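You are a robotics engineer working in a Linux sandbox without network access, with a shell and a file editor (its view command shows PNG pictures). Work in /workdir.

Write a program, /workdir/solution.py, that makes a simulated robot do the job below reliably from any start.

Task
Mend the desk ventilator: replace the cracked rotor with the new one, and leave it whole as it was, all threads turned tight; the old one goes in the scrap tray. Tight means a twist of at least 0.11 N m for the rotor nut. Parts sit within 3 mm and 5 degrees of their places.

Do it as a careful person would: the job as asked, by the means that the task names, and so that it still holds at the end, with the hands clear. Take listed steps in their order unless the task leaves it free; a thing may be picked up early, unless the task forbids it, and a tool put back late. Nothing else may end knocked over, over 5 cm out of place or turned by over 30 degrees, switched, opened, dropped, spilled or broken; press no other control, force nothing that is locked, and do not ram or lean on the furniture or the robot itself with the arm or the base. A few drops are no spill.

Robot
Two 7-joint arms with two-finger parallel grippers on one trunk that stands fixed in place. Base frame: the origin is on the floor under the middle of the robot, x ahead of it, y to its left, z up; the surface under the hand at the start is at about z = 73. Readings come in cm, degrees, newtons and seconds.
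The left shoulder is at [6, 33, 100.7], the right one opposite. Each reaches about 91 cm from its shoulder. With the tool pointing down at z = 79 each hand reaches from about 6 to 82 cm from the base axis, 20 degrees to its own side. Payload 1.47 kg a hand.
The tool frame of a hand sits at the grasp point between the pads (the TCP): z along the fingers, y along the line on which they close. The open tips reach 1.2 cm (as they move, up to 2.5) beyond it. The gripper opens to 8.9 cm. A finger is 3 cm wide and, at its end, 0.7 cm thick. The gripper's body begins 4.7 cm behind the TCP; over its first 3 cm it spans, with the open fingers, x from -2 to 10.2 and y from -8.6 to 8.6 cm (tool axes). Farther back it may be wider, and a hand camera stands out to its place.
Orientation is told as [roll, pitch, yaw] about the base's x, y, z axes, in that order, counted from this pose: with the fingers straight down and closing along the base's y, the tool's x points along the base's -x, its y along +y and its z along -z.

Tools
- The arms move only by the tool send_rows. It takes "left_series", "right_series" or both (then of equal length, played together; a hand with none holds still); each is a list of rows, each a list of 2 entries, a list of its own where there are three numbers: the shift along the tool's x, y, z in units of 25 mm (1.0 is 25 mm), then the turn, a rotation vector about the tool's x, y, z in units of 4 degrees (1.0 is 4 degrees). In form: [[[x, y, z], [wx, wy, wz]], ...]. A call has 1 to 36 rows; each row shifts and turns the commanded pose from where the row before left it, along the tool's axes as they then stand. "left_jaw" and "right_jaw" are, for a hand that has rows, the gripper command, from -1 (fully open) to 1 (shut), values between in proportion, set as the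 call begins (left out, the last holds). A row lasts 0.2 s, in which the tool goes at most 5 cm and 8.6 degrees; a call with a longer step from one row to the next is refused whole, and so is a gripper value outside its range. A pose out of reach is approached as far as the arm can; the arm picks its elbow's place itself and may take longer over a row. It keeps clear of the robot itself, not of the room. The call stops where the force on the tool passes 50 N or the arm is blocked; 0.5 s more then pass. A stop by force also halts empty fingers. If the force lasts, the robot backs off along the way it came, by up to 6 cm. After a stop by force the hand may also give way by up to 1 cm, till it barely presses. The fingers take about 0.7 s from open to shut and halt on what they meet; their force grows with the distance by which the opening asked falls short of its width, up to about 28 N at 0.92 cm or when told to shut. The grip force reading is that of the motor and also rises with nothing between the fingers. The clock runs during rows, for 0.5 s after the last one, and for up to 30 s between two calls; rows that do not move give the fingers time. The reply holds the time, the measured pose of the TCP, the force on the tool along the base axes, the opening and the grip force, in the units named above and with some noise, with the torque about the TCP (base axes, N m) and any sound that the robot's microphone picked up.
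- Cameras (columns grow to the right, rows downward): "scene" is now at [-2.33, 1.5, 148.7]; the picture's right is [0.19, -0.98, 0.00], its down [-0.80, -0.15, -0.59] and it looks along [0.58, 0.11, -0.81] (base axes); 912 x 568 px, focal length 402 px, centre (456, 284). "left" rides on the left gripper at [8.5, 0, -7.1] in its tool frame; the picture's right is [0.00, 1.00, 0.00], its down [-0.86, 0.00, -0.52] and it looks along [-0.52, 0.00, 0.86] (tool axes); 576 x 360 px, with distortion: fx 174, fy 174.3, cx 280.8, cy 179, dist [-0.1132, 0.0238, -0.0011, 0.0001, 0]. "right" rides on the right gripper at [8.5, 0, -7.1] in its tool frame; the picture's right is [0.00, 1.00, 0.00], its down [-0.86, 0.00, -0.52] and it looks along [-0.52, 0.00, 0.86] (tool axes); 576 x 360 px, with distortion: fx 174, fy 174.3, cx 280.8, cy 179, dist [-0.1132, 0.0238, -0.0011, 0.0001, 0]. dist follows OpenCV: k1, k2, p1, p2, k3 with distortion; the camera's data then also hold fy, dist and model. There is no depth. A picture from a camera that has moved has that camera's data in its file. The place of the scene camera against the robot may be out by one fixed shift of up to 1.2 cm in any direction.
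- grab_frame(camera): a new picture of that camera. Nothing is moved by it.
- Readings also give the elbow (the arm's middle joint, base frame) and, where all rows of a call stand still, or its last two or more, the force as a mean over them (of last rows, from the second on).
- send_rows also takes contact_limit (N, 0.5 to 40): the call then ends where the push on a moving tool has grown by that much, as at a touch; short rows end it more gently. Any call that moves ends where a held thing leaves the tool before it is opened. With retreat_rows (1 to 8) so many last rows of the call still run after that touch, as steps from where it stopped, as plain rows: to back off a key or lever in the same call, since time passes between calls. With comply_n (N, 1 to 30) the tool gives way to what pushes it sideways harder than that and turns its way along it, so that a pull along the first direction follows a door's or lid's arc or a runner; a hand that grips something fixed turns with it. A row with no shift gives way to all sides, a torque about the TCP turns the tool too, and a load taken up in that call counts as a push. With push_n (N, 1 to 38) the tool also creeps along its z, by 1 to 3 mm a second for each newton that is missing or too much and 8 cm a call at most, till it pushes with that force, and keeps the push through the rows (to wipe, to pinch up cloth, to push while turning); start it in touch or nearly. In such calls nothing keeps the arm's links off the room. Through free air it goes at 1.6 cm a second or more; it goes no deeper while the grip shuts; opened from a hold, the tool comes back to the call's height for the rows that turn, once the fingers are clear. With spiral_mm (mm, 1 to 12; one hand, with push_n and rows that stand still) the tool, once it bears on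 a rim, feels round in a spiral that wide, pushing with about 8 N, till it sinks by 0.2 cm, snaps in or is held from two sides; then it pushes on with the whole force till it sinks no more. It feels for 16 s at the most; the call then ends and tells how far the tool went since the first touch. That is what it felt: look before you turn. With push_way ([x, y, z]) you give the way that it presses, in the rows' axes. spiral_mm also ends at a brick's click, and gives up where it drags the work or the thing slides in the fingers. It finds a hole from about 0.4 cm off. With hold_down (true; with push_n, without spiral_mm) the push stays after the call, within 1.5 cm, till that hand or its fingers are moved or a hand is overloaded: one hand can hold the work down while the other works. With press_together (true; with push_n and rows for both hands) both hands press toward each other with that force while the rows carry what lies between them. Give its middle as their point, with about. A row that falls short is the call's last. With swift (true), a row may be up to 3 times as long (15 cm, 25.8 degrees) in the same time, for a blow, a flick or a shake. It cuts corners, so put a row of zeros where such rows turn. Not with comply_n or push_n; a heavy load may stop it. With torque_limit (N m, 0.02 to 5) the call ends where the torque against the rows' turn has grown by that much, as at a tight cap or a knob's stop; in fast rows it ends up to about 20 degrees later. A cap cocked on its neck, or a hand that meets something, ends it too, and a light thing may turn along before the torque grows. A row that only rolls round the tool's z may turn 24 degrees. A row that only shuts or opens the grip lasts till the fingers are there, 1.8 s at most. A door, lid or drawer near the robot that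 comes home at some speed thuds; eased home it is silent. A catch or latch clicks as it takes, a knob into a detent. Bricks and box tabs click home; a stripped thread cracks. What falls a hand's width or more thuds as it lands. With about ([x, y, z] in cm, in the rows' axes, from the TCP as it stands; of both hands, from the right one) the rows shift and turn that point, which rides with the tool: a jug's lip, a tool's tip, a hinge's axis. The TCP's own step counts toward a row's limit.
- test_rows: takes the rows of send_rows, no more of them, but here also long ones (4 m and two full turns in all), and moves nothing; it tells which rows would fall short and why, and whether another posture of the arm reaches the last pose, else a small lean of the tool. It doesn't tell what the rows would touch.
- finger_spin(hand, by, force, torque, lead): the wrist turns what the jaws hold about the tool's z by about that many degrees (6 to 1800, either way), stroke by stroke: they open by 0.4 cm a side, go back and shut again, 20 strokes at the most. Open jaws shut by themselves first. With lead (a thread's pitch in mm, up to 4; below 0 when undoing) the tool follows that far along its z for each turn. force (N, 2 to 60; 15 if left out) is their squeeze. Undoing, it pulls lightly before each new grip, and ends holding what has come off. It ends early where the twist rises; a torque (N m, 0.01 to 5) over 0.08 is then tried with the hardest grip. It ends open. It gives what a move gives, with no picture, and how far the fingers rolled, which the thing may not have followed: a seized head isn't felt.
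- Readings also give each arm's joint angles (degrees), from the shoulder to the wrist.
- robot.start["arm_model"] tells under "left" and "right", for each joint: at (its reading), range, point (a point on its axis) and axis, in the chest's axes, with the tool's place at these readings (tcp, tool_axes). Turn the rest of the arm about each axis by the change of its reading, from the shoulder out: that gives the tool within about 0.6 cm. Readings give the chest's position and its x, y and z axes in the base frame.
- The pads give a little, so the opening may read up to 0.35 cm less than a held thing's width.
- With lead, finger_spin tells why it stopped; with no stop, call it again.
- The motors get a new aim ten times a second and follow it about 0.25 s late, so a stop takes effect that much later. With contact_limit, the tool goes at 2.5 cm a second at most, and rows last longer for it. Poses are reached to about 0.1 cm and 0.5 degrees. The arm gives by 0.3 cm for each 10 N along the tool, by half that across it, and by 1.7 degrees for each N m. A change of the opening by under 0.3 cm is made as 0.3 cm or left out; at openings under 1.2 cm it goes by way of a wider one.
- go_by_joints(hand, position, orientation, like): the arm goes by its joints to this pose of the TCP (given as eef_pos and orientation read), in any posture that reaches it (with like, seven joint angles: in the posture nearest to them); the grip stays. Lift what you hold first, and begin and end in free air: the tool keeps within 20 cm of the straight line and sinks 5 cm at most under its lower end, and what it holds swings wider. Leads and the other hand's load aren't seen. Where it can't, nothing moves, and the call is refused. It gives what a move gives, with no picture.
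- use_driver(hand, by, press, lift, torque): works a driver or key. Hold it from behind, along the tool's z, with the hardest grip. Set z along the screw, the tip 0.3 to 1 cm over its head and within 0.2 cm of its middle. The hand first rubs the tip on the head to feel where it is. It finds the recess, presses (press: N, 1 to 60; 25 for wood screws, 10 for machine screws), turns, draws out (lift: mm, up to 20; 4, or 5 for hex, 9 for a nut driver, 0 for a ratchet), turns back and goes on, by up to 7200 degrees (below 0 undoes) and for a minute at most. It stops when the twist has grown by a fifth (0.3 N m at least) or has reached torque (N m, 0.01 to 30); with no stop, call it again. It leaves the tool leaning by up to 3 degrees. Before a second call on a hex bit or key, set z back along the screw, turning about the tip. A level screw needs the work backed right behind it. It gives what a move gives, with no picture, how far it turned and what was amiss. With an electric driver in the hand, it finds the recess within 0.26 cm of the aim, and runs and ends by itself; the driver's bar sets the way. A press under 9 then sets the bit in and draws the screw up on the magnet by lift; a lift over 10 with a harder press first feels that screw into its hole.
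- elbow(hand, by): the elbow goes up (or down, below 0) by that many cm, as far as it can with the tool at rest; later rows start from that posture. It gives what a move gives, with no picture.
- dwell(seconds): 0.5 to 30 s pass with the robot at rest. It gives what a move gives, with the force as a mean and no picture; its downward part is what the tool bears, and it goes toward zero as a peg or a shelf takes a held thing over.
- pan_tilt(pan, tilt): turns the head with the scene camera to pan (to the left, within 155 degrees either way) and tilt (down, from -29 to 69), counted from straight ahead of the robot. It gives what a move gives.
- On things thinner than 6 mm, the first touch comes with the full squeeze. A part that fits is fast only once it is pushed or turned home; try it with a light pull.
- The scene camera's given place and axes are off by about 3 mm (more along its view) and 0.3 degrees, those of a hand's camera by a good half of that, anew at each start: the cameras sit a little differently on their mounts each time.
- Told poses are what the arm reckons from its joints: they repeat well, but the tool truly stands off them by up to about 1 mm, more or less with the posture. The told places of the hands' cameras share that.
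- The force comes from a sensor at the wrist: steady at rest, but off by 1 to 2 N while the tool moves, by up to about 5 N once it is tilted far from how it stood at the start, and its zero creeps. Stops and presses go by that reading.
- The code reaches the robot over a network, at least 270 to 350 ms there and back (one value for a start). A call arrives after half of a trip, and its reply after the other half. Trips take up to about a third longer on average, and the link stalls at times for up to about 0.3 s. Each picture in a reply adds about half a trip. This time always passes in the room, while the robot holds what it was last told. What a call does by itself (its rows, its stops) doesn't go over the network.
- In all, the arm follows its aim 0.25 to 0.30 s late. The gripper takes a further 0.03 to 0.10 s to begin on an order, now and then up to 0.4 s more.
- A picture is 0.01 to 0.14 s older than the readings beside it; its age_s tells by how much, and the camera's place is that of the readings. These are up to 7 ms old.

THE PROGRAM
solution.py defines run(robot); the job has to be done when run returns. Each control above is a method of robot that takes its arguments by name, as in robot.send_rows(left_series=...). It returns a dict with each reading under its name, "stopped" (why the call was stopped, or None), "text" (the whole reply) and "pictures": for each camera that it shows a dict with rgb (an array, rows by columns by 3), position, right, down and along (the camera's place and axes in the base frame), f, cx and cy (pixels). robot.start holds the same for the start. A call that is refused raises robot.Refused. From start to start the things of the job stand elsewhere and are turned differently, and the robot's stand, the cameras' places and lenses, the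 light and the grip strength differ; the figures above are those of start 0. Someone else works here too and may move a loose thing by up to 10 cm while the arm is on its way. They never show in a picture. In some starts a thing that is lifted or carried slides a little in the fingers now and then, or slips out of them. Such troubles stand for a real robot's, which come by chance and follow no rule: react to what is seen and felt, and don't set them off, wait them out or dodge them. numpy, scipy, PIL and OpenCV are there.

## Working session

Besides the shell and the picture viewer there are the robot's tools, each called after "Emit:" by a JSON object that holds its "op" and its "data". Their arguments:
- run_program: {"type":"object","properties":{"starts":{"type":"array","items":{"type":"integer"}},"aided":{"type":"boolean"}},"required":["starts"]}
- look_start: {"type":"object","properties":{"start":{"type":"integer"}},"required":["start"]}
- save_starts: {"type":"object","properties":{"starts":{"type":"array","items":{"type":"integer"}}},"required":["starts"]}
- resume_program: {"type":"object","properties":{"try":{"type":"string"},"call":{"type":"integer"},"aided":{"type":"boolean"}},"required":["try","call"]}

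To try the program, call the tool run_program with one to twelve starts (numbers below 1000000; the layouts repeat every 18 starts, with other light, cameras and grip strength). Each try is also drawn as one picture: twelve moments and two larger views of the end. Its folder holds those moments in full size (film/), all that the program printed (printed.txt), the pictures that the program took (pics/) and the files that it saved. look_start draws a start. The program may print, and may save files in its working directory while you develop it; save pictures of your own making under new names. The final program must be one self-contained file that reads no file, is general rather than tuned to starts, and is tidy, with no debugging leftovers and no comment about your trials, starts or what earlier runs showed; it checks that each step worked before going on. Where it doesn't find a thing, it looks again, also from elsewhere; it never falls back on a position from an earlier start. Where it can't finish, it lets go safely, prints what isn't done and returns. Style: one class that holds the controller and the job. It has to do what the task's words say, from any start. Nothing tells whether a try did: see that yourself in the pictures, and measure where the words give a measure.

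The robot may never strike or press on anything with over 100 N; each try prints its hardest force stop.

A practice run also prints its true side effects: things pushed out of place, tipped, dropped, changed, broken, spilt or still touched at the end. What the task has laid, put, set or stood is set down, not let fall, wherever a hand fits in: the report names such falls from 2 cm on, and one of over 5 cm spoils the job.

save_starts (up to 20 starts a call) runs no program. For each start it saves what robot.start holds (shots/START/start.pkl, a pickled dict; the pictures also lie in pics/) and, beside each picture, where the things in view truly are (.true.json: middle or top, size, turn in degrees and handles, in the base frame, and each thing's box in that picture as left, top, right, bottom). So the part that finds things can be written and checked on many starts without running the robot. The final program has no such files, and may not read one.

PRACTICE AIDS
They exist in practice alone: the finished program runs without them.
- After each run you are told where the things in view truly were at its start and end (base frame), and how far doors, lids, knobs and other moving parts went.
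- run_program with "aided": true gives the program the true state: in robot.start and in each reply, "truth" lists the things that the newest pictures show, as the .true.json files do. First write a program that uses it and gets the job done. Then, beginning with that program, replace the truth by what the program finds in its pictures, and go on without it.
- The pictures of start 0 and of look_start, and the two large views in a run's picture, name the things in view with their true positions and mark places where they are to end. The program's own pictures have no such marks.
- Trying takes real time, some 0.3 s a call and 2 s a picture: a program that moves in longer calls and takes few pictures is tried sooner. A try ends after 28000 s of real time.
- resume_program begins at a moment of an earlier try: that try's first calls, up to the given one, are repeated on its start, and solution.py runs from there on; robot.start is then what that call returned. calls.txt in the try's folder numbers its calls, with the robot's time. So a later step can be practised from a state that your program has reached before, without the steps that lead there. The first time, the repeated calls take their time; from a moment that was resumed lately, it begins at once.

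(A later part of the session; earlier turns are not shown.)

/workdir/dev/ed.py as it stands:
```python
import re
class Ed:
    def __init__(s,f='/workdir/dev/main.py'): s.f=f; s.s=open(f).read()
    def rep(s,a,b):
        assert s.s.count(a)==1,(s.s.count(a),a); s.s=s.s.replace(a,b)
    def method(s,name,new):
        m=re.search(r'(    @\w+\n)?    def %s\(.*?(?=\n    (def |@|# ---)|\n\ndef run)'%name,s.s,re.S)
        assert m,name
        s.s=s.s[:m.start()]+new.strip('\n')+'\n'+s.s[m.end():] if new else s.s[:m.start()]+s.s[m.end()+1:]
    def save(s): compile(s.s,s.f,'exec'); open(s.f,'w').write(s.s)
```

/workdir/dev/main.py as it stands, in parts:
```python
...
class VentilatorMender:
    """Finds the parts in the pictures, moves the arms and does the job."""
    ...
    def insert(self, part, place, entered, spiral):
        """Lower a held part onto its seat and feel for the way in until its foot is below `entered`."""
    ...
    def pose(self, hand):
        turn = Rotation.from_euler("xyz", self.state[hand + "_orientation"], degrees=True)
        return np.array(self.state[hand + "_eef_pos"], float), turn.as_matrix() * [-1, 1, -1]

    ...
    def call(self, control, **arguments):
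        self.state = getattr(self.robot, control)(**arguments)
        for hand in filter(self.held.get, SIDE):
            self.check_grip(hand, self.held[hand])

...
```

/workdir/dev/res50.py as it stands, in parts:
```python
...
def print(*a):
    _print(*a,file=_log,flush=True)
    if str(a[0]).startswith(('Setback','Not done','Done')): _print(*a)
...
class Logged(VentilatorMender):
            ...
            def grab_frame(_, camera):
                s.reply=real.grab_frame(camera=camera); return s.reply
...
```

```bash
cd /workdir && python - <<'E'
import sys; sys.path.insert(0,'dev')
from ed import Ed
e=Ed()
e.rep('''"""Lower the held guard past the rim's lip, whose height is felt, as the guard may have slid in the fingers."""''',
'''"""Lower the held guard past the rim's lip. It may have slid in the fingers, so the lip's height is felt."""''')
e.save()
E
cp dev/main.py solution.py; cp dev/main.py dev/main_v11.py; awk 'length>118' solution.py; python -m pyflakes solution.py 2>&1 | head; diff dev/main_v10.py solution.py
```

```text
python3.13: No module named pyflakes
261c261
<         self.insert(GUARD, self.centre, GUARD.seat + 0.3, spiral=3)
---
>         self.seat_guard()
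377a378,383
>     def lower(self, part, place):
>         """Lower a held part over its seat until it bears; return the height of its foot."""
>         self.settle(part.hand, (*place, part.seat + part.lead + part.grip + 1.2))
>         self.touch(part.hand, part.seat + part.grip - 1.0)
>         return self.pose(part.hand)[0][2] - part.grip
> 
382,383c388
<         self.settle(hand, (*place, part.seat + part.lead + part.grip + 1.2))
<         self.touch(hand, part.seat + part.grip - 1.0)
---
>         self.lower(part, place)
393a399,405
> 
>     def seat_guard(self):
>         """Lower the held guard past the rim's lip. It may have slid in the fingers, so the lip's height is felt."""
>         self.travel("left", self.centre, YAW["left"])
>         if self.lower(GUARD, self.centre) > GUARD.seat + 0.2:
>             lip = min(self.lower(GUARD, self.centre + 0.5 * self.heading(way)) for way in range(0, 360, 90))
>             self.insert(GUARD, self.centre, max(GUARD.seat + 0.2, lip - GUARD.lead / 2), spiral=3)
```

Emit:
{"op": "run_program", "data": {"starts": [104,105,106,107,108,109,110,111,112,113,114,115]}}

```text
start 104: the program ran to its end; ended at 1088 s after 332 calls; force stops 0; side effects: none; picture: runs/090_start104/film.png
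truly, at the start (base frame, cm): new rotor middle [53.9, 22.8, 74.4], turned -104.0 degrees; front guard middle [64.0, -2.0, 87.9], turned -90.0 degrees; rotor nut middle [64.0, -2.0, 86.0], turned -90.0 degrees; guard clip middle [64.0, 8.8, 87.2], turned -90.0 degrees; guard clip middle [64.0, -12.8, 87.2], turned -90.0 degrees; cracked rotor middle [64.0, -2.6, 83.6], turned -90.0 degrees; scrap top [81.3, 22.6, 73.4], turned -84.0 degrees; herring can middle [58.7, -26.4, 77.8], turned -56.0 degrees; desk ventilator middle [64.0, -2.0, 80.1], turned -90.0 degrees
truly, at the end (base frame, cm): new rotor middle [64.3, -2.3, 83.6], turned -76.0 degrees; front guard middle [64.0, -1.6, 87.9], turned -89.0 degrees; rotor nut middle [64.1, -1.7, 86.1], turned -76.0 degrees; guard clip middle [64.4, 9.1, 87.2], turned -90.0 degrees; guard clip middle [63.8, -12.4, 87.2], turned -90.0 degrees; cracked rotor middle [81.7, 22.1, 74.8], turned -67.0 degrees; scrap top [81.3, 22.6, 73.4], turned -84.0 degrees; tomato paste can middle [58.7, -34.7, 77.8], turned -73.0 degrees; herring can middle [58.7, -26.4, 77.8], turned -56.0 degrees; tomato paste can middle [67.0, -34.7, 77.8], turned -88.0 degrees; divider middle [69.0, -42.7, 78.2], turned -90.0 degrees; divider middle [69.0, -45.5, 78.2], turned -90.0 degrees; divider middle [69.0, -48.3, 78.2], turned -90.0 degrees; tomato paste can middle [67.0, -26.3, 77.8], turned -100.0 degrees; divider block middle [69.0, -45.5, 74.2], turned 0.0 degrees; card tray middle [67.0, -30.5, 74.7], turned -90.0 degrees
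Done.

start 105: the program ran to its end; ended at 1112 s after 353 calls; force stops 0; side effects: none; picture: runs/090_start105/film.png
truly, at the start (base frame, cm): new rotor middle [44.1, 31.6, 74.4], turned 14.0 degrees; front guard middle [64.0, 3.0, 87.9], turned -90.0 degrees; rotor nut middle [64.0, 3.0, 86.0], turned -90.0 degrees; guard clip middle [64.0, 13.8, 87.2], turned -90.0 degrees; guard clip middle [64.0, -7.8, 87.2], turned -90.0 degrees; cracked rotor middle [64.0, 2.4, 83.6], turned -90.0 degrees; scrap top [88.3, 21.0, 73.4], turned -106.0 degrees; herring can middle [58.7, -21.3, 77.8], turned -56.0 degrees
truly, at the end (base frame, cm): new rotor middle [64.1, 3.7, 83.6], turned 73.0 degrees; front guard middle [63.9, 3.1, 87.9], turned -90.0 degrees; rotor nut middle [64.0, 3.1, 86.0], turned -132.0 degrees; guard clip middle [63.9, 13.9, 87.2], turned -90.0 degrees; guard clip middle [64.0, -7.7, 87.2], turned -89.0 degrees; cracked rotor middle [88.5, 20.4, 74.8], turned -70.0 degrees; scrap top [88.3, 21.0, 73.4], turned -106.0 degrees; tomato paste can middle [58.7, -29.6, 77.8], turned -73.0 degrees; herring can middle [58.7, -21.3, 77.8], turned -56.0 degrees; divider middle [69.0, -43.3, 78.2], turned -90.0 degrees; divider middle [69.0, -40.5, 78.2], turned -90.0 degrees; tomato paste can middle [67.0, -29.6, 77.8], turned -88.0 degrees; divider middle [69.0, -37.7, 78.2], turned -90.0 degrees; desk ventilator middle [64.0, 3.1, 80.1], turned -90.0 degrees; divider block middle [69.0, -40.5, 74.2], turned 0.0 degrees; tomato paste can middle [67.0, -21.3, 77.8], turned -100.0 degrees
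Done.

start 106: the program ran to its end; ended at 1104 s after 341 calls; force stops 0; side effects: none; picture: runs/090_start106/film.png
truly, at the start (base frame, cm): new rotor middle [38.7, 17.6, 74.4], turned 100.0 degrees; front guard middle [59.0, -2.0, 87.9], turned -90.0 degrees; rotor nut middle [59.0, -2.0, 86.0], turned -90.0 degrees; guard clip middle [59.0, 8.8, 87.2], turned -90.0 degrees; guard clip middle [59.0, -12.8, 87.2], turned -90.0 degrees; cracked rotor middle [59.0, -2.6, 83.6], turned -90.0 degrees; scrap top [74.3, 26.2, 73.4], turned -124.0 degrees; herring can middle [53.7, -26.3, 77.8], turned -56.0 degrees; desk ventilator middle [59.0, -2.0, 80.1], turned -90.0 degrees
truly, at the end (base frame, cm): new rotor middle [58.8, -1.3, 83.6], turned 101.0 degrees; front guard middle [58.8, -2.0, 87.9], turned -90.0 degrees; rotor nut middle [58.8, -2.0, 86.0], turned -76.0 degrees; guard clip middle [58.9, 8.8, 87.2], turned -106.0 degrees; guard clip middle [58.8, -12.8, 87.2], turned -89.0 degrees; cracked rotor middle [74.7, 25.6, 74.8], turned -62.0 degrees; scrap top [74.3, 26.2, 73.4], turned -124.0 degrees; tomato paste can middle [53.7, -34.6, 77.8], turned -73.0 degrees; herring can middle [53.7, -26.3, 77.8], turned -56.0 degrees; tomato paste can middle [62.0, -34.6, 77.8], turned -88.0 degrees; divider middle [64.0, -42.7, 78.2], turned -90.0 degrees; divider middle [64.0, -45.5, 78.2], turned -90.0 degrees; divider middle [64.0, -48.3, 78.2], turned -90.0 degrees; tomato paste can middle [62.0, -26.3, 77.8], turned -100.0 degrees; divider block middle [64.0, -45.5, 74.2], turned 0.0 degrees; card tray middle [62.0, -30.5, 74.7], turned -90.0 degrees
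Done.

start 107: the program ran to its end; ended at 1138 s after 355 calls; force stops 0; side effects: none; picture: runs/090_start107/film.png
truly, at the start (base frame, cm): new rotor middle [50.9, 24.4, 74.4], turned -18.0 degrees; front guard middle [59.0, -2.0, 87.9], turned -90.0 degrees; rotor nut middle [59.0, -2.0, 86.0], turned -90.0 degrees; guard clip middle [59.0, 8.8, 87.2], turned -90.0 degrees; guard clip middle [59.0, -12.8, 87.2], turned -90.0 degrees; cracked rotor middle [59.0, -2.6, 83.6], turned -90.0 degrees; scrap top [81.6, 20.8, 73.4], turned -90.0 degrees; herring can middle [53.7, -26.3, 77.8], turned -56.0 degrees; tomato paste can middle [53.7, -34.6, 77.8], turned -73.0 degrees; tomato paste can middle [62.0, -26.3, 77.8], turned -100.0 degrees; desk ventilator middle [59.0, -2.0, 80.1], turned -90.0 degrees; tomato paste can middle [62.0, -34.6, 77.8], turned -88.0 degrees; card tray middle [62.0, -30.5, 74.7], turned -90.0 degrees; herring can middle [70.3, -26.3, 77.8], turned -140.0 degrees; herring can middle [70.3, -34.6, 77.8], turned -139.0 degrees; divider middle [64.0, -42.7, 78.2], turned -90.0 degrees
truly, at the end (base frame, cm): new rotor middle [59.4, -1.7, 83.6], turned 26.0 degrees; front guard middle [58.7, -2.1, 87.9], turned -90.0 degrees; rotor nut middle [58.8, -2.0, 86.1], turned -80.0 degrees; guard clip middle [58.8, 8.8, 87.2], turned -90.0 degrees; guard clip middle [58.8, -12.8, 87.2], turned -57.0 degrees; cracked rotor middle [81.8, 20.2, 74.8], turned -64.0 degrees; scrap top [81.6, 20.8, 73.4], turned -90.0 degrees; tomato paste can middle [53.7, -34.6, 77.8], turned -73.0 degrees; herring can middle [53.7, -26.3, 77.8], turned -56.0 degrees; tomato paste can middle [62.0, -34.6, 77.8], turned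 -88.0 degrees; divider middle [64.0, -42.7, 78.2], turned -90.0 degrees; divider middle [64.0, -45.5, 78.2], turned -90.0 degrees; divider middle [64.0, -48.3, 78.2], turned -90.0 degrees; tomato paste can middle [62.0, -26.3, 77.8], turned -100.0 degrees; divider block middle [64.0, -45.5, 74.2], turned 0.0 degrees; card tray middle [62.0, -30.5, 74.7], turned -90.0 degrees
Setback in 'fit the right clip': the right clip is not in the fingers
Done.

start 108: the program ran to its end; ended at 1461 s after 498 calls; force stops 0; side effects: none; picture: runs/090_start108/film.png
truly, at the start (base frame, cm): new rotor middle [38.2, 9.9, 74.4], turned 17.0 degrees; front guard middle [59.0, -2.0, 87.9], turned -90.0 degrees; rotor nut middle [59.0, -2.0, 86.0], turned -90.0 degrees; guard clip middle [59.0, 8.8, 87.2], turned -90.0 degrees; guard clip middle [59.0, -12.8, 87.2], turned -90.0 degrees; cracked rotor middle [59.0, -2.6, 83.6], turned -90.0 degrees; scrap top [71.0, 25.2, 73.4], turned -70.0 degrees; herring can middle [53.7, -26.3, 77.8], turned -56.0 degrees; desk ventilator middle [59.0, -2.0, 80.1], turned -90.0 degrees; tomato paste can middle [53.7, -34.6, 77.8], turned -73.0 degrees; tomato paste can middle [62.0, -26.3, 77.8], turned -100.0 degrees
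truly, at the end (base frame, cm): new rotor middle [59.1, -1.3, 83.6], turned 21.0 degrees; front guard middle [58.5, -1.4, 87.9], turned -90.0 degrees; rotor nut middle [58.5, -1.5, 86.1], turned -63.0 degrees; guard clip middle [60.6, 9.2, 87.2], turned -119.0 degrees; guard clip middle [56.5, -12.1, 87.2], turned -90.0 degrees; cracked rotor middle [71.4, 24.7, 74.8], turned -64.0 degrees; scrap top [71.0, 25.2, 73.4], turned -70.0 degrees; tomato paste can middle [53.7, -34.6, 77.8], turned -73.0 degrees; herring can middle [53.7, -26.3, 77.8], turned -56.0 degrees; tomato paste can middle [62.0, -34.6, 77.8], turned -88.0 degrees; divider middle [64.0, -42.7, 78.2], turned -90.0 degrees; divider middle [64.0, -45.5, 78.2], turned -90.0 degrees; divider middle [64.0, -48.3, 78.2], turned -90.0 degrees; tomato paste can middle [62.0, -26.3, 77.8], turned -100.0 degrees; divider block middle [64.0, -45.5, 74.2], turned 0.0 degrees; card tray middle [62.0, -30.5, 74.7], turned -90.0 degrees
Setback in 'screw the nut on tight': the nut is not in the fingers
Done.

start 109: the program ran to its end; ended at 1147 s after 368 calls; force stops 0; side effects: none; picture: runs/090_start109/film.png
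truly, at the start (base frame, cm): new rotor middle [37.4, 9.6, 74.4], turned -137.0 degrees; front guard middle [59.0, -2.0, 87.9], turned -90.0 degrees; rotor nut middle [59.0, -2.0, 86.0], turned -90.0 degrees; guard clip middle [59.0, 8.8, 87.2], turned -90.0 degrees; guard clip middle [59.0, -12.8, 87.2], turned -90.0 degrees; cracked rotor middle [59.0, -2.6, 83.6], turned -90.0 degrees; scrap top [69.0, 25.3, 73.4], turned -92.0 degrees; desk ventilator middle [59.0, -2.0, 80.1], turned -90.0 degrees; scrap tray middle [69.0, 25.3, 74.4], turned -92.0 degrees; herring can middle [53.7, -26.4, 77.8], turned -56.0 degrees
truly, at the end (base frame, cm): new rotor middle [58.6, -2.4, 83.6], turned -136.0 degrees; front guard middle [59.1, -1.9, 87.9], turned -90.0 degrees; rotor nut middle [59.1, -1.9, 86.0], turned -45.0 degrees; guard clip middle [59.1, 8.9, 87.2], turned -105.0 degrees; guard clip middle [59.1, -12.7, 87.2], turned -90.0 degrees; cracked rotor middle [69.2, 24.7, 74.8], turned -63.0 degrees; scrap top [69.0, 25.3, 73.4], turned -92.0 degrees; tomato paste can middle [53.7, -34.7, 77.8], turned -73.0 degrees; herring can middle [53.7, -26.4, 77.8], turned -56.0 degrees; tomato paste can middle [62.0, -34.7, 77.8], turned -88.0 degrees; divider middle [64.0, -42.7, 78.2], turned -90.0 degrees; divider middle [64.0, -45.5, 78.2], turned -90.0 degrees; divider middle [64.0, -48.3, 78.2], turned -90.0 degrees; tomato paste can middle [62.0, -26.3, 77.8], turned -100.0 degrees; divider block middle [64.0, -45.5, 74.2], turned 0.0 degrees; card tray middle [62.0, -30.5, 74.7], turned -90.0 degrees
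Setback in 'fit the new rotor': the new rotor is not in the fingers
Done.

start 110: the program ran to its end; ended at 1096 s after 339 calls; force stops 0; side effects: none; picture: runs/090_start110/film.png
truly, at the start (base frame, cm): new rotor middle [48.3, 21.4, 74.4], turned 82.0 degrees; front guard middle [59.0, -2.0, 87.9], turned -90.0 degrees; rotor nut middle [59.0, -2.0, 86.0], turned -90.0 degrees; guard clip middle [59.0, 8.8, 87.2], turned -90.0 degrees; guard clip middle [59.0, -12.8, 87.2], turned -90.0 degrees; cracked rotor middle [59.0, -2.6, 83.6], turned -90.0 degrees; scrap top [71.6, 23.5, 73.4], turned -79.0 degrees; desk ventilator middle [59.0, -2.0, 80.1], turned -90.0 degrees; herring can middle [53.7, -26.3, 77.8], turned -56.0 degrees; scrap tray middle [71.6, 23.5, 74.4], turned -79.0 degrees
truly, at the end (base frame, cm): new rotor middle [58.9, -1.3, 83.6], turned 82.0 degrees; front guard middle [58.9, -1.9, 87.9], turned -90.0 degrees; rotor nut middle [58.8, -1.9, 86.1], turned -82.0 degrees; guard clip middle [58.8, 8.9, 87.2], turned -89.0 degrees; guard clip middle [58.9, -12.7, 87.2], turned -89.0 degrees; cracked rotor middle [71.9, 22.9, 74.8], turned -63.0 degrees; scrap top [71.6, 23.5, 73.4], turned -79.0 degrees; tomato paste can middle [53.7, -34.6, 77.8], turned -73.0 degrees; herring can middle [53.7, -26.3, 77.8], turned -56.0 degrees; tomato paste can middle [62.0, -34.6, 77.8], turned -88.0 degrees; divider middle [64.0, -42.7, 78.2], turned -90.0 degrees; divider middle [64.0, -45.5, 78.2], turned -90.0 degrees; divider middle [64.0, -48.3, 78.2], turned -90.0 degrees; tomato paste can middle [62.0, -26.3, 77.8], turned -100.0 degrees; divider block middle [64.0, -45.5, 74.2], turned 0.0 degrees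; card tray middle [62.0, -30.5, 74.7], turned -90.0 degrees
Done.

start 111: the program ran to its end; ended at 1148 s after 353 calls; force stops 0; side effects: none; picture: runs/090_start111/film.png
truly, at the start (base frame, cm): new rotor middle [52.4, 27.3, 74.4], turned 64.0 degrees; front guard middle [59.0, -2.0, 87.9], turned -90.0 degrees; rotor nut middle [59.0, -2.0, 86.0], turned -90.0 degrees; guard clip middle [59.0, 8.8, 87.2], turned -90.0 degrees; guard clip middle [59.0, -12.8, 87.2], turned -90.0 degrees; cracked rotor middle [59.0, -2.6, 83.6], turned -90.0 degrees; scrap top [79.3, 20.8, 73.4], turned -90.0 degrees; herring can middle [53.7, -26.4, 77.8], turned -56.0 degrees; desk ventilator middle [59.0, -2.0, 80.1], turned -90.0 degrees; tomato paste can middle [53.7, -34.7, 77.8], turned -73.0 degrees; tomato paste can middle [62.0, -26.3, 77.8], turned -100.0 degrees
truly, at the end (base frame, cm): new rotor middle [58.8, -1.6, 83.6], turned 123.0 degrees; front guard middle [58.9, -2.0, 87.9], turned -90.0 degrees; rotor nut middle [59.1, -2.1, 86.1], turned -88.0 degrees; guard clip middle [59.3, 8.7, 87.2], turned -31.0 degrees; guard clip middle [58.8, -12.9, 87.2], turned -45.0 degrees; cracked rotor middle [79.4, 20.1, 74.8], turned -66.0 degrees; scrap top [79.3, 20.8, 73.4], turned -90.0 degrees; tomato paste can middle [53.7, -34.7, 77.8], turned -73.0 degrees; herring can middle [53.7, -26.4, 77.8], turned -56.0 degrees; tomato paste can middle [62.0, -34.7, 77.8], turned -88.0 degrees; divider middle [64.0, -42.7, 78.2], turned -90.0 degrees; divider middle [64.0, -45.5, 78.2], turned -90.0 degrees; divider middle [64.0, -48.3, 78.2], turned -90.0 degrees; tomato paste can middle [62.0, -26.3, 77.8], turned -100.0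 degrees; divider block middle [64.0, -45.5, 74.2], turned 0.0 degrees; card tray middle [62.0, -30.5, 74.7], turned -90.0 degrees
Setback in 'take the left clip off': the left clip is not in the fingers
Done.

start 112: the program ran to its end; ended at 1175 s after 382 calls; force stops 0; side effects: none; picture: runs/090_start112/film.png
truly, at the start (base frame, cm): new rotor middle [49.2, 34.8, 74.4], turned -109.0 degrees; front guard middle [59.0, 3.0, 87.9], turned -90.0 degrees; rotor nut middle [59.0, 3.0, 86.0], turned -90.0 degrees; guard clip middle [59.0, 13.8, 87.2], turned -90.0 degrees; guard clip middle [59.0, -7.8, 87.2], turned -90.0 degrees; cracked rotor middle [59.0, 2.4, 83.6], turned -90.0 degrees; scrap top [75.0, 29.5, 73.4], turned -77.0 degrees; herring can middle [53.7, -21.3, 77.8], turned -56.0 degrees; desk ventilator middle [59.0, 3.0, 80.1], turned -90.0 degrees; tomato paste can middle [53.7, -29.6, 77.8], turned -73.0 degrees; tomato paste can middle [62.0, -21.3, 77.8], turned -100.0 degrees
truly, at the end (base frame, cm): new rotor middle [59.3, 2.6, 83.6], turned -48.0 degrees; front guard middle [58.9, 3.1, 87.9], turned -89.0 degrees; rotor nut middle [58.9, 3.1, 86.0], turned -79.0 degrees; guard clip middle [58.7, 13.9, 87.2], turned -89.0 degrees; guard clip middle [59.1, -7.7, 87.2], turned -89.0 degrees; cracked rotor middle [75.5, 28.9, 74.8], turned -63.0 degrees; scrap top [75.0, 29.5, 73.4], turned -77.0 degrees; tomato paste can middle [53.7, -29.6, 77.8], turned -73.0 degrees; divider middle [64.0, -43.3, 78.2], turned -90.0 degrees; divider middle [64.0, -40.5, 78.2], turned -90.0 degrees; divider middle [64.0, -37.7, 78.2], turned -90.0 degrees; tomato paste can middle [62.0, -29.6, 77.8], turned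 -88.0 degrees; herring can middle [53.7, -21.3, 77.8], turned -56.0 degrees; desk ventilator middle [58.9, 3.1, 80.1], turned -89.0 degrees; divider block middle [64.0, -40.5, 74.2], turned 0.0 degrees; tomato paste can middle [62.0, -21.3, 77.8], turned -100.0 degrees
Setback in 'take the guard off': the guard is not in the fingers
Setback in 'fit the guard': the guard is not in the fingers
Done.

start 113: the program ran to its end; ended at 1119 s after 360 calls; force stops 0; side effects: none; picture: runs/090_start113/film.png
truly, at the start (base frame, cm): new rotor middle [45.0, 24.9, 74.4], turned 135.0 degrees; front guard middle [59.0, -2.0, 87.9], turned -90.0 degrees; rotor nut middle [59.0, -2.0, 86.0], turned -90.0 degrees; guard clip middle [59.0, 8.8, 87.2], turned -90.0 degrees; guard clip middle [59.0, -12.8, 87.2], turned -90.0 degrees; cracked rotor middle [59.0, -2.6, 83.6], turned -90.0 degrees; scrap top [70.4, 24.4, 73.4], turned -96.0 degrees; herring can middle [53.7, -26.3, 77.8], turned -56.0 degrees; tomato paste can middle [53.7, -34.6, 77.8], turned -73.0 degrees; tomato paste can middle [62.0, -26.3, 77.8], turned -100.0 degrees; desk ventilator middle [59.0, -2.0, 80.1], turned -90.0 degrees; tomato paste can middle [62.0, -34.6, 77.8], turned -88.0 degrees; card tray middle [62.0, -30.5, 74.7], turned -90.0 degrees; herring can middle [70.3, -26.3, 77.8], turned -140.0 degrees; scrap tray middle [70.4, 24.4, 74.4], turned -96.0 degrees; herring can middle [70.3, -34.6, 77.8], turned -139.0 degrees
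truly, at the end (base frame, cm): new rotor middle [58.6, -1.5, 83.6], turned 135.0 degrees; front guard middle [59.0, -1.9, 87.9], turned -91.0 degrees; rotor nut middle [59.0, -1.9, 86.0], turned -93.0 degrees; guard clip middle [59.2, 8.9, 87.2], turned -90.0 degrees; guard clip middle [58.8, -12.7, 87.2], turned -90.0 degrees; cracked rotor middle [70.7, 23.8, 74.8], turned -64.0 degrees; scrap top [70.4, 24.4, 73.4], turned -96.0 degrees; tomato paste can middle [53.7, -34.6, 77.8], turned -73.0 degrees; herring can middle [53.7, -26.3, 77.8], turned -56.0 degrees; tomato paste can middle [62.0, -34.6, 77.8], turned -88.0 degrees; divider middle [64.0, -42.7, 78.2], turned -90.0 degrees; divider middle [64.0, -45.5, 78.2], turned -90.0 degrees; divider middle [64.0, -48.3, 78.2], turned -90.0 degrees; tomato paste can middle [62.0, -26.3, 77.8], turned -100.0 degrees; divider block middle [64.0, -45.5, 74.2], turned 0.0 degrees; card tray middle [62.0, -30.5, 74.7], turned -90.0 degrees
Setback in 'fit the new rotor': the new rotor is not in the fingers
Done.

start 114: the program ran to its end; ended at 1218 s after 386 calls; force stops 0; side effects: none; picture: runs/090_start114/film.png
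truly, at the start (base frame, cm): new rotor middle [42.9, 29.5, 74.4], turned 46.0 degrees; front guard middle [64.0, 3.0, 87.9], turned -90.0 degrees; rotor nut middle [64.0, 3.0, 86.0], turned -90.0 degrees; guard clip middle [64.0, 13.8, 87.2], turned -90.0 degrees; guard clip middle [64.0, -7.8, 87.2], turned -90.0 degrees; cracked rotor middle [64.0, 2.4, 83.6], turned -90.0 degrees; scrap top [75.8, 31.8, 73.4], turned -89.0 degrees; herring can middle [58.7, -21.4, 77.8], turned -56.0 degrees; tomato paste can middle [58.7, -29.7, 77.8], turned -73.0 degrees; tomato paste can middle [67.0, -21.3, 77.8], turned -100.0 degrees; desk ventilator middle [64.0, 3.0, 80.1], turned -90.0 degrees; tomato paste can middle [67.0, -29.7, 77.8], turned -88.0 degrees; card tray middle [67.0, -25.5, 74.7], turned -90.0 degrees; herring can middle [75.3, -21.3, 77.8], turned -140.0 degrees; herring can middle [75.3, -29.6, 77.8], turned -139.0 degrees; divider middle [69.0, -37.7, 78.2], turned -90.0 degrees
truly, at the end (base frame, cm): new rotor middle [64.0, 3.7, 83.6], turned 76.0 degrees; front guard middle [63.9, 3.1, 87.9], turned -90.0 degrees; rotor nut middle [63.9, 3.1, 86.1], turned -86.0 degrees; guard clip middle [63.8, 13.9, 87.2], turned -90.0 degrees; guard clip middle [64.0, -7.7, 87.2], turned -24.0 degrees; cracked rotor middle [76.1, 31.3, 74.8], turned -63.0 degrees; tomato paste can middle [58.7, -29.7, 77.8], turned -73.0 degrees; herring can middle [58.7, -21.4, 77.8], turned -56.0 degrees; divider middle [69.0, -43.3, 78.2], turned -90.0 degrees; divider middle [69.0, -40.5, 78.2], turned -90.0 degrees; tomato paste can middle [67.0, -29.7, 77.8], turned -88.0 degrees; divider middle [69.0, -37.7, 78.2], turned -90.0 degrees; desk ventilator middle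 [63.9, 3.1, 80.1], turned -90.0 degrees; divider block middle [69.0, -40.5, 74.2], turned 0.0 degrees; tomato paste can middle [67.0, -21.3, 77.8], turned -100.0 degrees; card tray middle [67.0, -25.5, 74.7], turned -90.0 degrees
Setback in 'fit the right clip': the right clip is not in the fingers
Done.

start 115: the program ran to its end; ended at 1170 s after 367 calls; force stops 0; side effects: none; picture: runs/090_start115/film.png
truly, at the start (base frame, cm): new rotor middle [41.8, 26.4, 74.4], turned 166.0 degrees; front guard middle [64.0, 8.0, 87.9], turned -90.0 degrees; rotor nut middle [64.0, 8.0, 86.0], turned -90.0 degrees; guard clip middle [64.0, 18.8, 87.2], turned -90.0 degrees; guard clip middle [64.0, -2.8, 87.2], turned -90.0 degrees; cracked rotor middle [64.0, 7.4, 83.6], turned -90.0 degrees; scrap top [79.8, 33.4, 73.4], turned -100.0 degrees; herring can middle [58.7, -16.4, 77.8], turned -56.0 degrees; desk ventilator middle [64.0, 8.0, 80.1], turned -90.0 degrees; tomato paste can middle [58.7, -24.7, 77.8], turned -73.0 degrees
truly, at the end (base frame, cm): new rotor middle [63.4, 8.2, 83.6], turned 162.0 degrees; front guard middle [63.9, 8.1, 87.9], turned -82.0 degrees; rotor nut middle [64.0, 8.0, 86.0], turned -77.0 degrees; guard clip middle [64.6, 18.8, 87.2], turned -60.0 degrees; guard clip middle [63.4, -2.8, 87.2], turned -89.0 degrees; cracked rotor middle [80.1, 33.1, 74.8], turned -66.0 degrees; scrap top [79.8, 33.4, 73.4], turned -100.0 degrees; tomato paste can middle [58.7, -24.7, 77.8], turned -73.0 degrees; desk ventilator middle [64.0, 8.0, 80.1], turned -93.0 degrees; divider middle [69.0, -38.3, 78.2], turned -90.0 degrees; divider middle [69.0, -35.5, 78.2], turned -90.0 degrees; divider middle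 [69.0, -32.7, 78.2], turned -90.0 degrees; tomato paste can middle [67.0, -24.7, 77.8], turned -88.0 degrees; divider block middle [69.0, -35.5, 74.2], turned 0.0 degrees; herring can middle [58.7, -16.4, 77.8], turned -56.0 degrees; tomato paste can middle [67.0, -16.3, 77.8], turned -100.0 degrees
Done.
```

View /workdir/runs/090_start108/film.png

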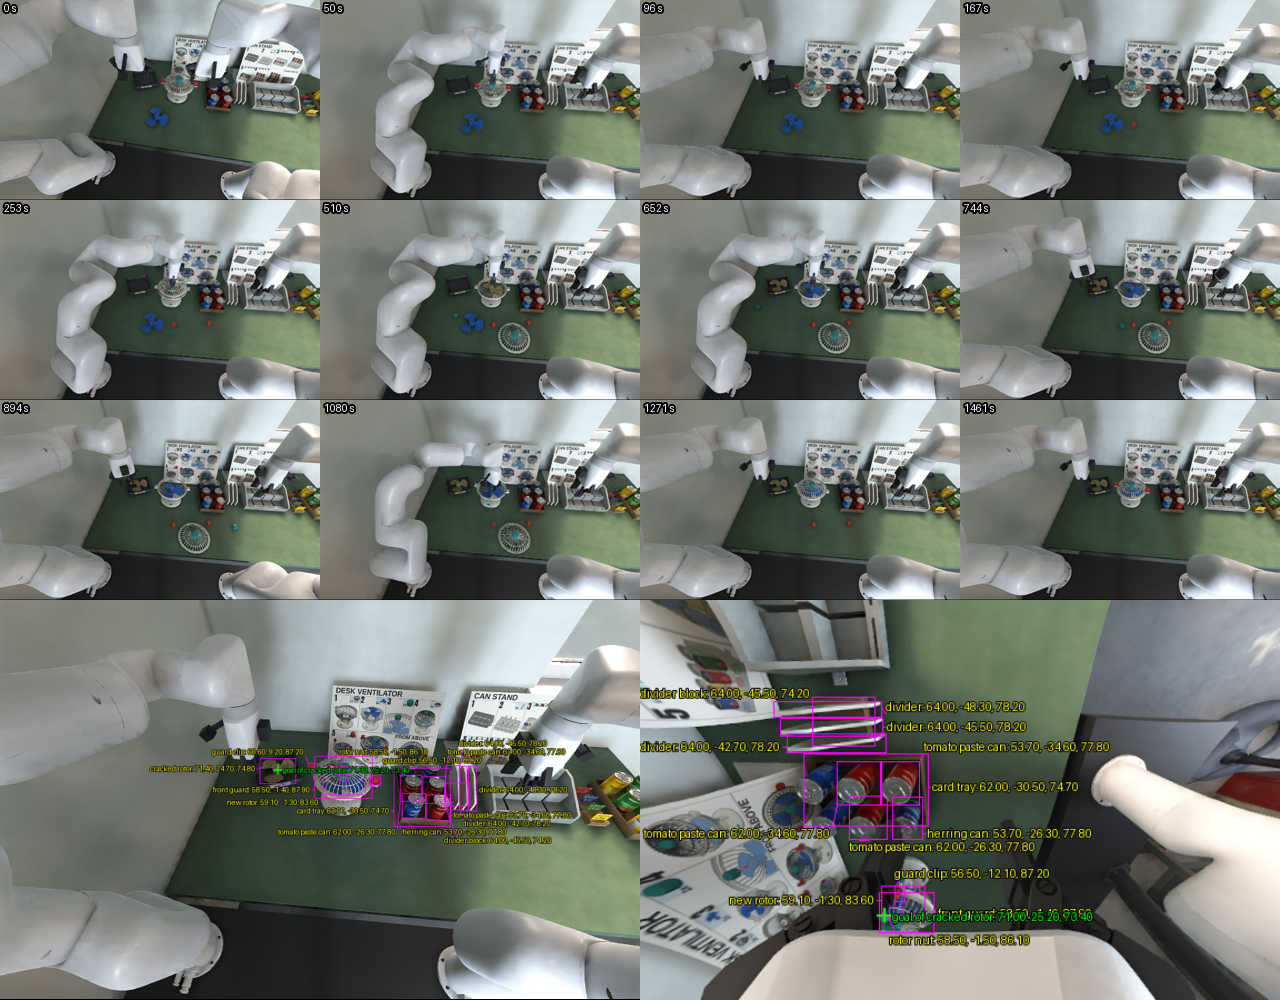

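View /workdir/runs/090_start112/film.png

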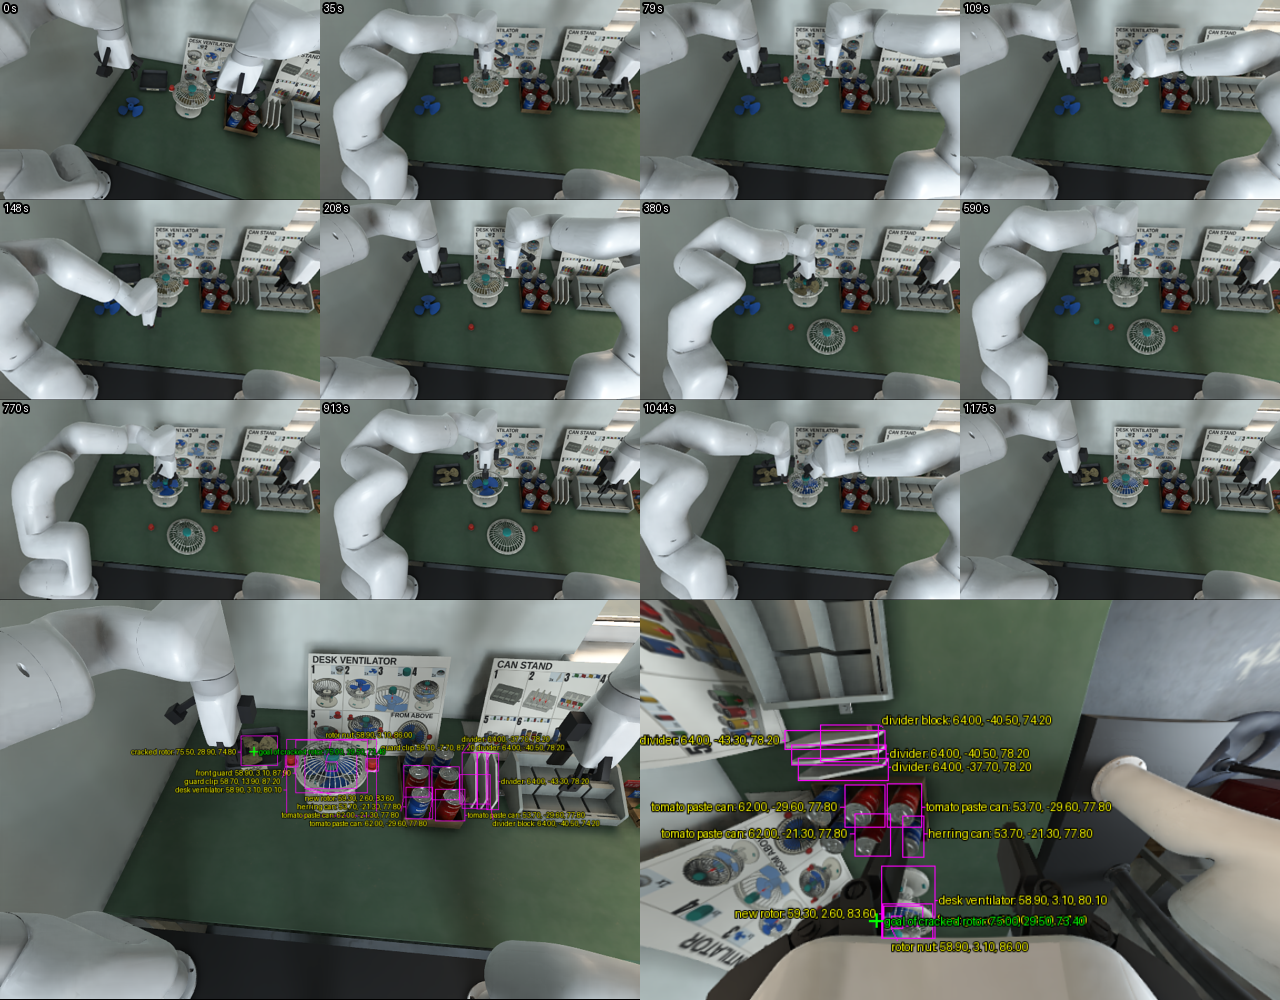

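```bash
cd /workdir; ls runs/090_start108 runs/090_start108/pics | grep -v json | tr '\n' ' '; grep -v send_rows runs/090_start108/calls.txt | sed -n 55,200p | tr '\n' ';'; cat dev/mq.py; cat dev/ll.sh
```

```text
runs/090_start108: calls.txt film film.png pics printed.txt solution.py  runs/090_start108/pics: 000_left.png 000_right.png 000_scene.png 006_scene.png 011_left.png 013_left.png 020_left.png 022_left.png 029_left.png 037_right.png 044_right.png 047_scene.png 051_left.png 063_left.png 079_scene.png 092_left.png 105_right.png 119_scene.png 133_left.png 135_left.png 142_scene.png 153_left.png 167_scene.png 179_left.png 180_scene.png 184_left.png 202_left.png 209_left.png 210_scene.png 212_left.png 215_left.png 229_left.png 230_left.png 231_scene.png 233_left.png 236_left.png 250_left.png 251_scene.png 255_left.png 258_left.png 261_scene.png 277_scene.png 282_right.png 285_right.png 288_scene.png 307_right.png 310_right.png 328_right.png 331_right.png 349_right.png 352_right.png 355_scene.png 357_right.png 360_right.png 363_scene.png 378_scene.png 382_scene.png 385_left.png 388_left.png 392_left.png 394_scene.png 396_left.png 399_left.png 420_left.png 422_left.png 443_left.png 444_scene.png 446_left.png 449_left.png 462_left.png 464_left.png 466_left.png 468_scene.png 470_left.png 473_left.png 503_left.png 507_left.png 509_scene.png 512_right.png 515_right.png 545_right.png 245 736.0 s grab_frame;248 743.7 s grab_frame;266 788.6 s grab_frame;269 796.7 s grab_frame;286 836.0 s grab_frame;289 844.2 s grab_frame;306 881.5 s grab_frame;309 889.6 s grab_frame;312 894.4 s grab_frame;314 897.0 s grab_frame;317 906.0 s grab_frame;320 910.8 s grab_frame;335 946.3 s grab_frame;337 952.0 s go_by_joints;338 953.6 s pan_tilt;339 954.0 s grab_frame;342 960.3 s grab_frame;345 970.0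 s grab_frame;349 977.2 s grab_frame;350 979.2 s pan_tilt;351 979.5 s grab_frame;353 983.5 s grab_frame;356 991.7 s grab_frame;366 1080.4 s finger_spin;367 1144.8 s finger_spin;368 1167.3 s finger_spin;372 1175.3 s go_by_joints;375 1181.3 s grab_frame;377 1183.3 s grab_frame;393 1217.0 s go_by_joints;397 1224.0 s grab_frame;398 1224.7 s grab_frame;400 1229.2 s grab_frame;403 1235.9 s grab_frame;416 1260.7 s grab_frame;418 1263.9 s grab_frame;420 1267.0 s grab_frame;422 1271.0 s grab_frame;424 1275.7 s grab_frame;427 1285.2 s grab_frame;456 1359.6 s grab_frame;460 1368.4 s grab_frame;462 1372.5 s grab_frame;465 1377.6 s grab_frame;468 1386.8 s grab_frame;497 1457.1 s grab_frame;import sys,cv2,numpy as np
# mq.py cols width run name... -> /tmp/a.png  (from the run's pics folder)
cols,W,r=int(sys.argv[1]),int(sys.argv[2]),sys.argv[3]; ims=[]
for n in sys.argv[4:]:
    im=cv2.resize(cv2.imread(f'/workdir/runs/{r}/pics/{n}.png'),(W,W*5//8),interpolation=cv2.INTER_CUBIC); cv2.putText(im,n,(2,12),0,0.45,(0,255,255),1); ims.append(im)
ims+=[ims[0]*0]*(-len(ims)%cols)
cv2.imwrite('/tmp/a.png',np.vstack([np.hstack(ims[i:i+cols]) for i in range(0,len(ims),cols)]))
#!/bin/bash
# ll.sh run from to [width]
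awk -v a=$2 -v b=$3 '/^#[0-9]+ /{n=substr($1,2)+0} n>=a&&n<=b' /workdir/runs/$1/log.txt | sed -E 's/ J=\[[^]]*\]//; s/ Tz=[^ ]*//' | cut -c1-${4:-220}
```

```bash
cd /workdir && python dev/mq.py 3 480 090_start108 013_left 153_left 179_left 230_left 392_left 422_left 443_left 466_left 507_left; cat runs/090_start108/pics/422_left.json | head -40
```

```text
{"position": [58.48, 7.2, 101.48], "right": [1.0, 0.0038, -0.0028], "down": [0.0047, -0.852, 0.5237], "along": [-0.0004, -0.5237, -0.8519], "f": 174.0, "cx": 280.8, "cy": 179.0, "fy": 174.3, "dist": [-0.1132, 0.0238, -0.0011, 0.0001, 0], "model": "radial", "age_s": 0.03}
```

View /tmp/a.png

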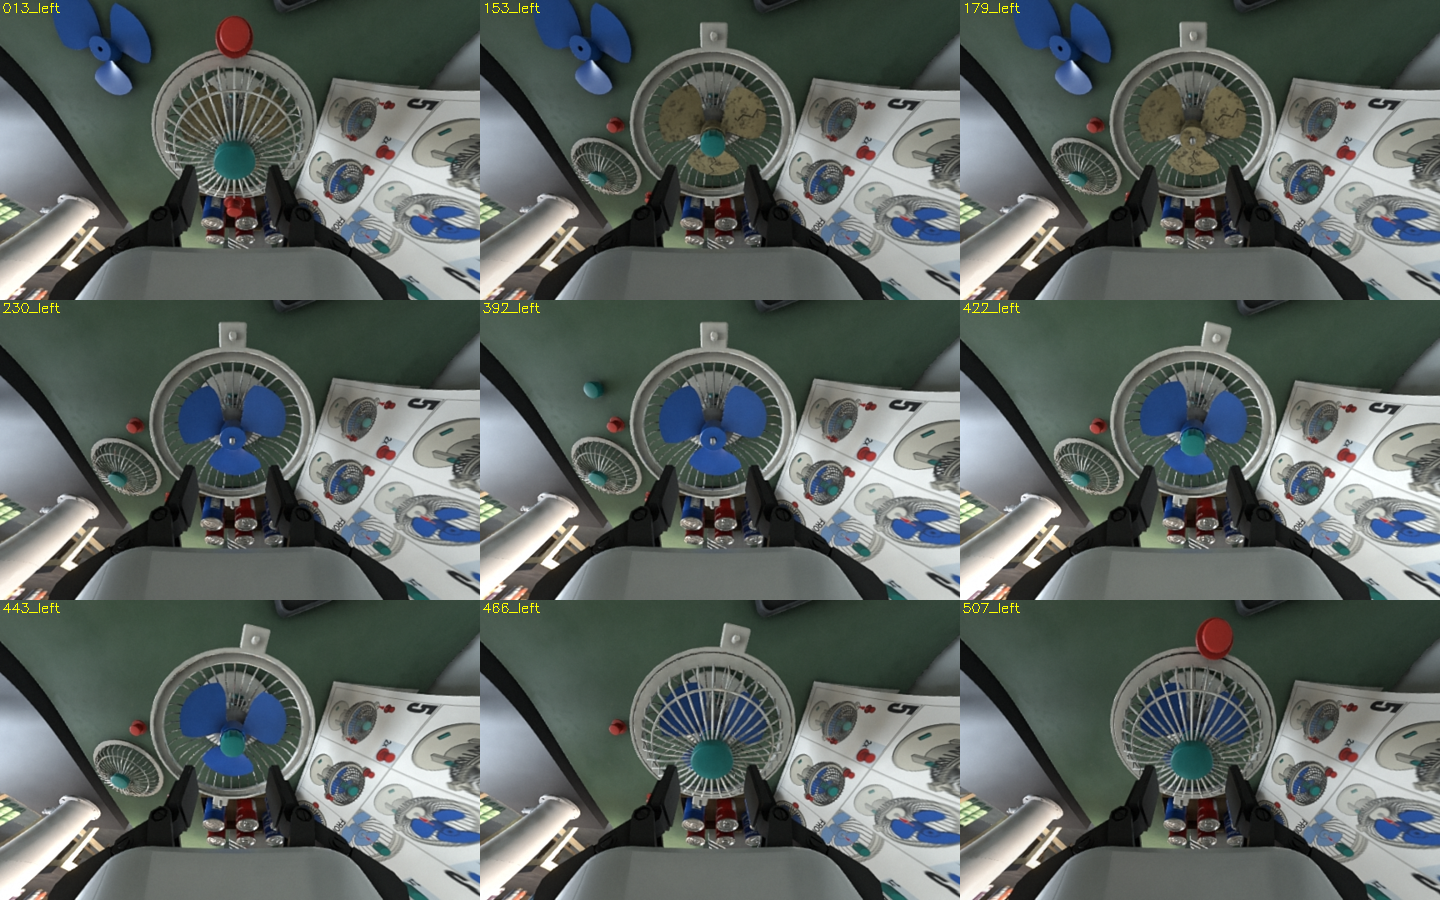

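```bash
cd /workdir && sed -n 356,372p runs/090_start108/calls.txt; cat > dev/spin.py <<'E'

def run(robot):
    s=VentilatorMender(robot); h='left'
    def true():
        r=robot.grab_frame(camera='scene')
        return {t['name']:(t.get('centre'),t.get('tilt'),t['yaw']) for t in r['truth'] if t['name'] in ('rotor nut','desk ventilator','new rotor')}
    print(s.pose(h)[0],s.state['left_force'],true())
    for _ in range(14):
        s.call("finger_spin", hand="left", by=450, lead=1.0, force=20, torque=0.07)
        print(s.pose(h)[0],s.state['left_force'],s.state['left_wrist_torque'],s.state['stopped'],true())
        if 'twist' in (s.state['stopped'] or ''): break
E
cat dev/main.py dev/spin.py > solution.py
```

```text
356 991.7 s grab_frame
357 993.3 s send_rows
358 996.0 s send_rows
359 998.0 s send_rows
360 999.5 s send_rows
361 1001.5 s send_rows
362 1003.5 s send_rows
363 1007.3 s send_rows
364 1010.2 s send_rows
365 1012.9 s send_rows
366 1080.4 s finger_spin
367 1144.8 s finger_spin
368 1167.3 s finger_spin
369 1168.5 s send_rows
370 1170.0 s send_rows
371 1171.7 s send_rows
372 1175.3 s go_by_joints
```

Emit:
{"op": "resume_program", "data": {"try": "090_start108", "call": 365, "aided": true}}

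```text
start 108: the program ran to its end; ended at 1188 s after 11 calls; force stops 0; side effects: none; picture: runs/091_start108/film.png
truly, at the start (base frame, cm): new rotor middle [38.2, 9.9, 74.4], turned 17.0 degrees; front guard middle [59.0, -2.0, 87.9], turned -90.0 degrees; rotor nut middle [59.0, -2.0, 86.0], turned -90.0 degrees; guard clip middle [59.0, 8.8, 87.2], turned -90.0 degrees; guard clip middle [59.0, -12.8, 87.2], turned -90.0 degrees; cracked rotor middle [59.0, -2.6, 83.6], turned -90.0 degrees; scrap top [71.0, 25.2, 73.4], turned -70.0 degrees; herring can middle [53.7, -26.3, 77.8], turned -56.0 degrees; desk ventilator middle [59.0, -2.0, 80.1], turned -90.0 degrees; tomato paste can middle [53.7, -34.6, 77.8], turned -73.0 degrees; tomato paste can middle [62.0, -26.3, 77.8], turned -100.0 degrees
truly, at the end (base frame, cm): new rotor middle [59.1, -1.4, 83.6], turned 25.0 degrees; front guard middle [30.4, -16.9, 75.4], turned -121.0 degrees; rotor nut middle [58.6, -1.6, 86.1], turned -51.0 degrees; guard clip middle [37.9, -4.4, 74.0], turned -135.0 degrees; guard clip middle [40.4, -27.0, 74.0], turned -90.0 degrees; cracked rotor middle [71.4, 24.7, 74.8], turned -64.0 degrees; scrap top [71.0, 25.2, 73.4], turned -70.0 degrees; desk ventilator middle [58.6, -1.6, 80.1], turned -97.0 degrees; tomato paste can middle [62.0, -26.3, 77.8], turned -100.0 degrees; herring can middle [53.7, -26.3, 77.8], turned -56.0 degrees; tomato paste can middle [53.7, -34.6, 77.8], turned -73.0 degrees; herring can middle [70.3, -26.3, 77.8], turned -140.0 degrees; leaflet middle [86.3, -16.3, 86.3], turned -92.0 degrees; card tray middle [62.0, -30.5, 74.7], turned -90.0 degrees; tomato paste can middle [62.0, -34.6, 77.8],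 turned -88.0 degrees; scrap tray middle [71.0, 25.2, 74.4], turned -70.0 degrees
[58.98 -1.92 88.61] [0.9, 0.1, 0.2] {'new rotor': ([59.5, -1.6, 83.6], 0, 32.0), 'rotor nut': ([58.9, -1.9, 86.6], 0, -59.0), 'desk ventilator': ([58.9, -1.9, 80.1], 0, -90.0)}
[58.54 -1.59 88.54] [-0.3, -0.6, 0.5] [0.11, -0.04, -0.01] None {'new rotor': ([59.2, -1.3, 83.6], 0, 25.0), 'rotor nut': ([58.6, -1.6, 86.5], 0, -150.0), 'desk ventilator': ([58.6, -1.6, 80.1], 0, -97.0)}
[58.68 -1.6  88.44] [-0.3, -0.6, 0.3] [0.1, -0.04, -0.01] None {'new rotor': ([59.2, -1.4, 83.6], 0, 25.0), 'rotor nut': ([58.6, -1.6, 86.4], 0, 120.0), 'desk ventilator': ([58.6, -1.6, 80.1], 0, -97.0)}
[58.7  -1.63 88.28] [-0.2, -0.5, 0.3] [0.07, -0.03, -0.02] None {'new rotor': ([59.2, -1.4, 83.6], 0, 25.0), 'rotor nut': ([58.6, -1.6, 86.3], 0, 30.0), 'desk ventilator': ([58.6, -1.6, 80.1], 0, -97.0)}
[58.63 -1.59 88.13] [-0.5, -1.2, 0.0] [0.17, -0.06, -0.01] None {'new rotor': ([59.1, -1.4, 83.6], 0, 25.0), 'rotor nut': ([58.6, -1.6, 86.2], 0, -60.0), 'desk ventilator': ([58.6, -1.6, 80.1], 0, -97.0)}
[58.67 -1.64 88.05] [-0.4, -0.6, 0.1] [0.09, -0.05, -0.01] the twist at the wrist rose to the torque asked for {'new rotor': ([59.1, -1.4, 83.6], 0, 25.0), 'rotor nut': ([58.6, -1.6, 86.1], 0, -51.0), 'desk ventilator': ([58.6, -1.6, 80.1], 0, -97.0)}
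```

```bash
cd /workdir && cp dev/main_v11.py solution.py
```

```text
(no output)
```

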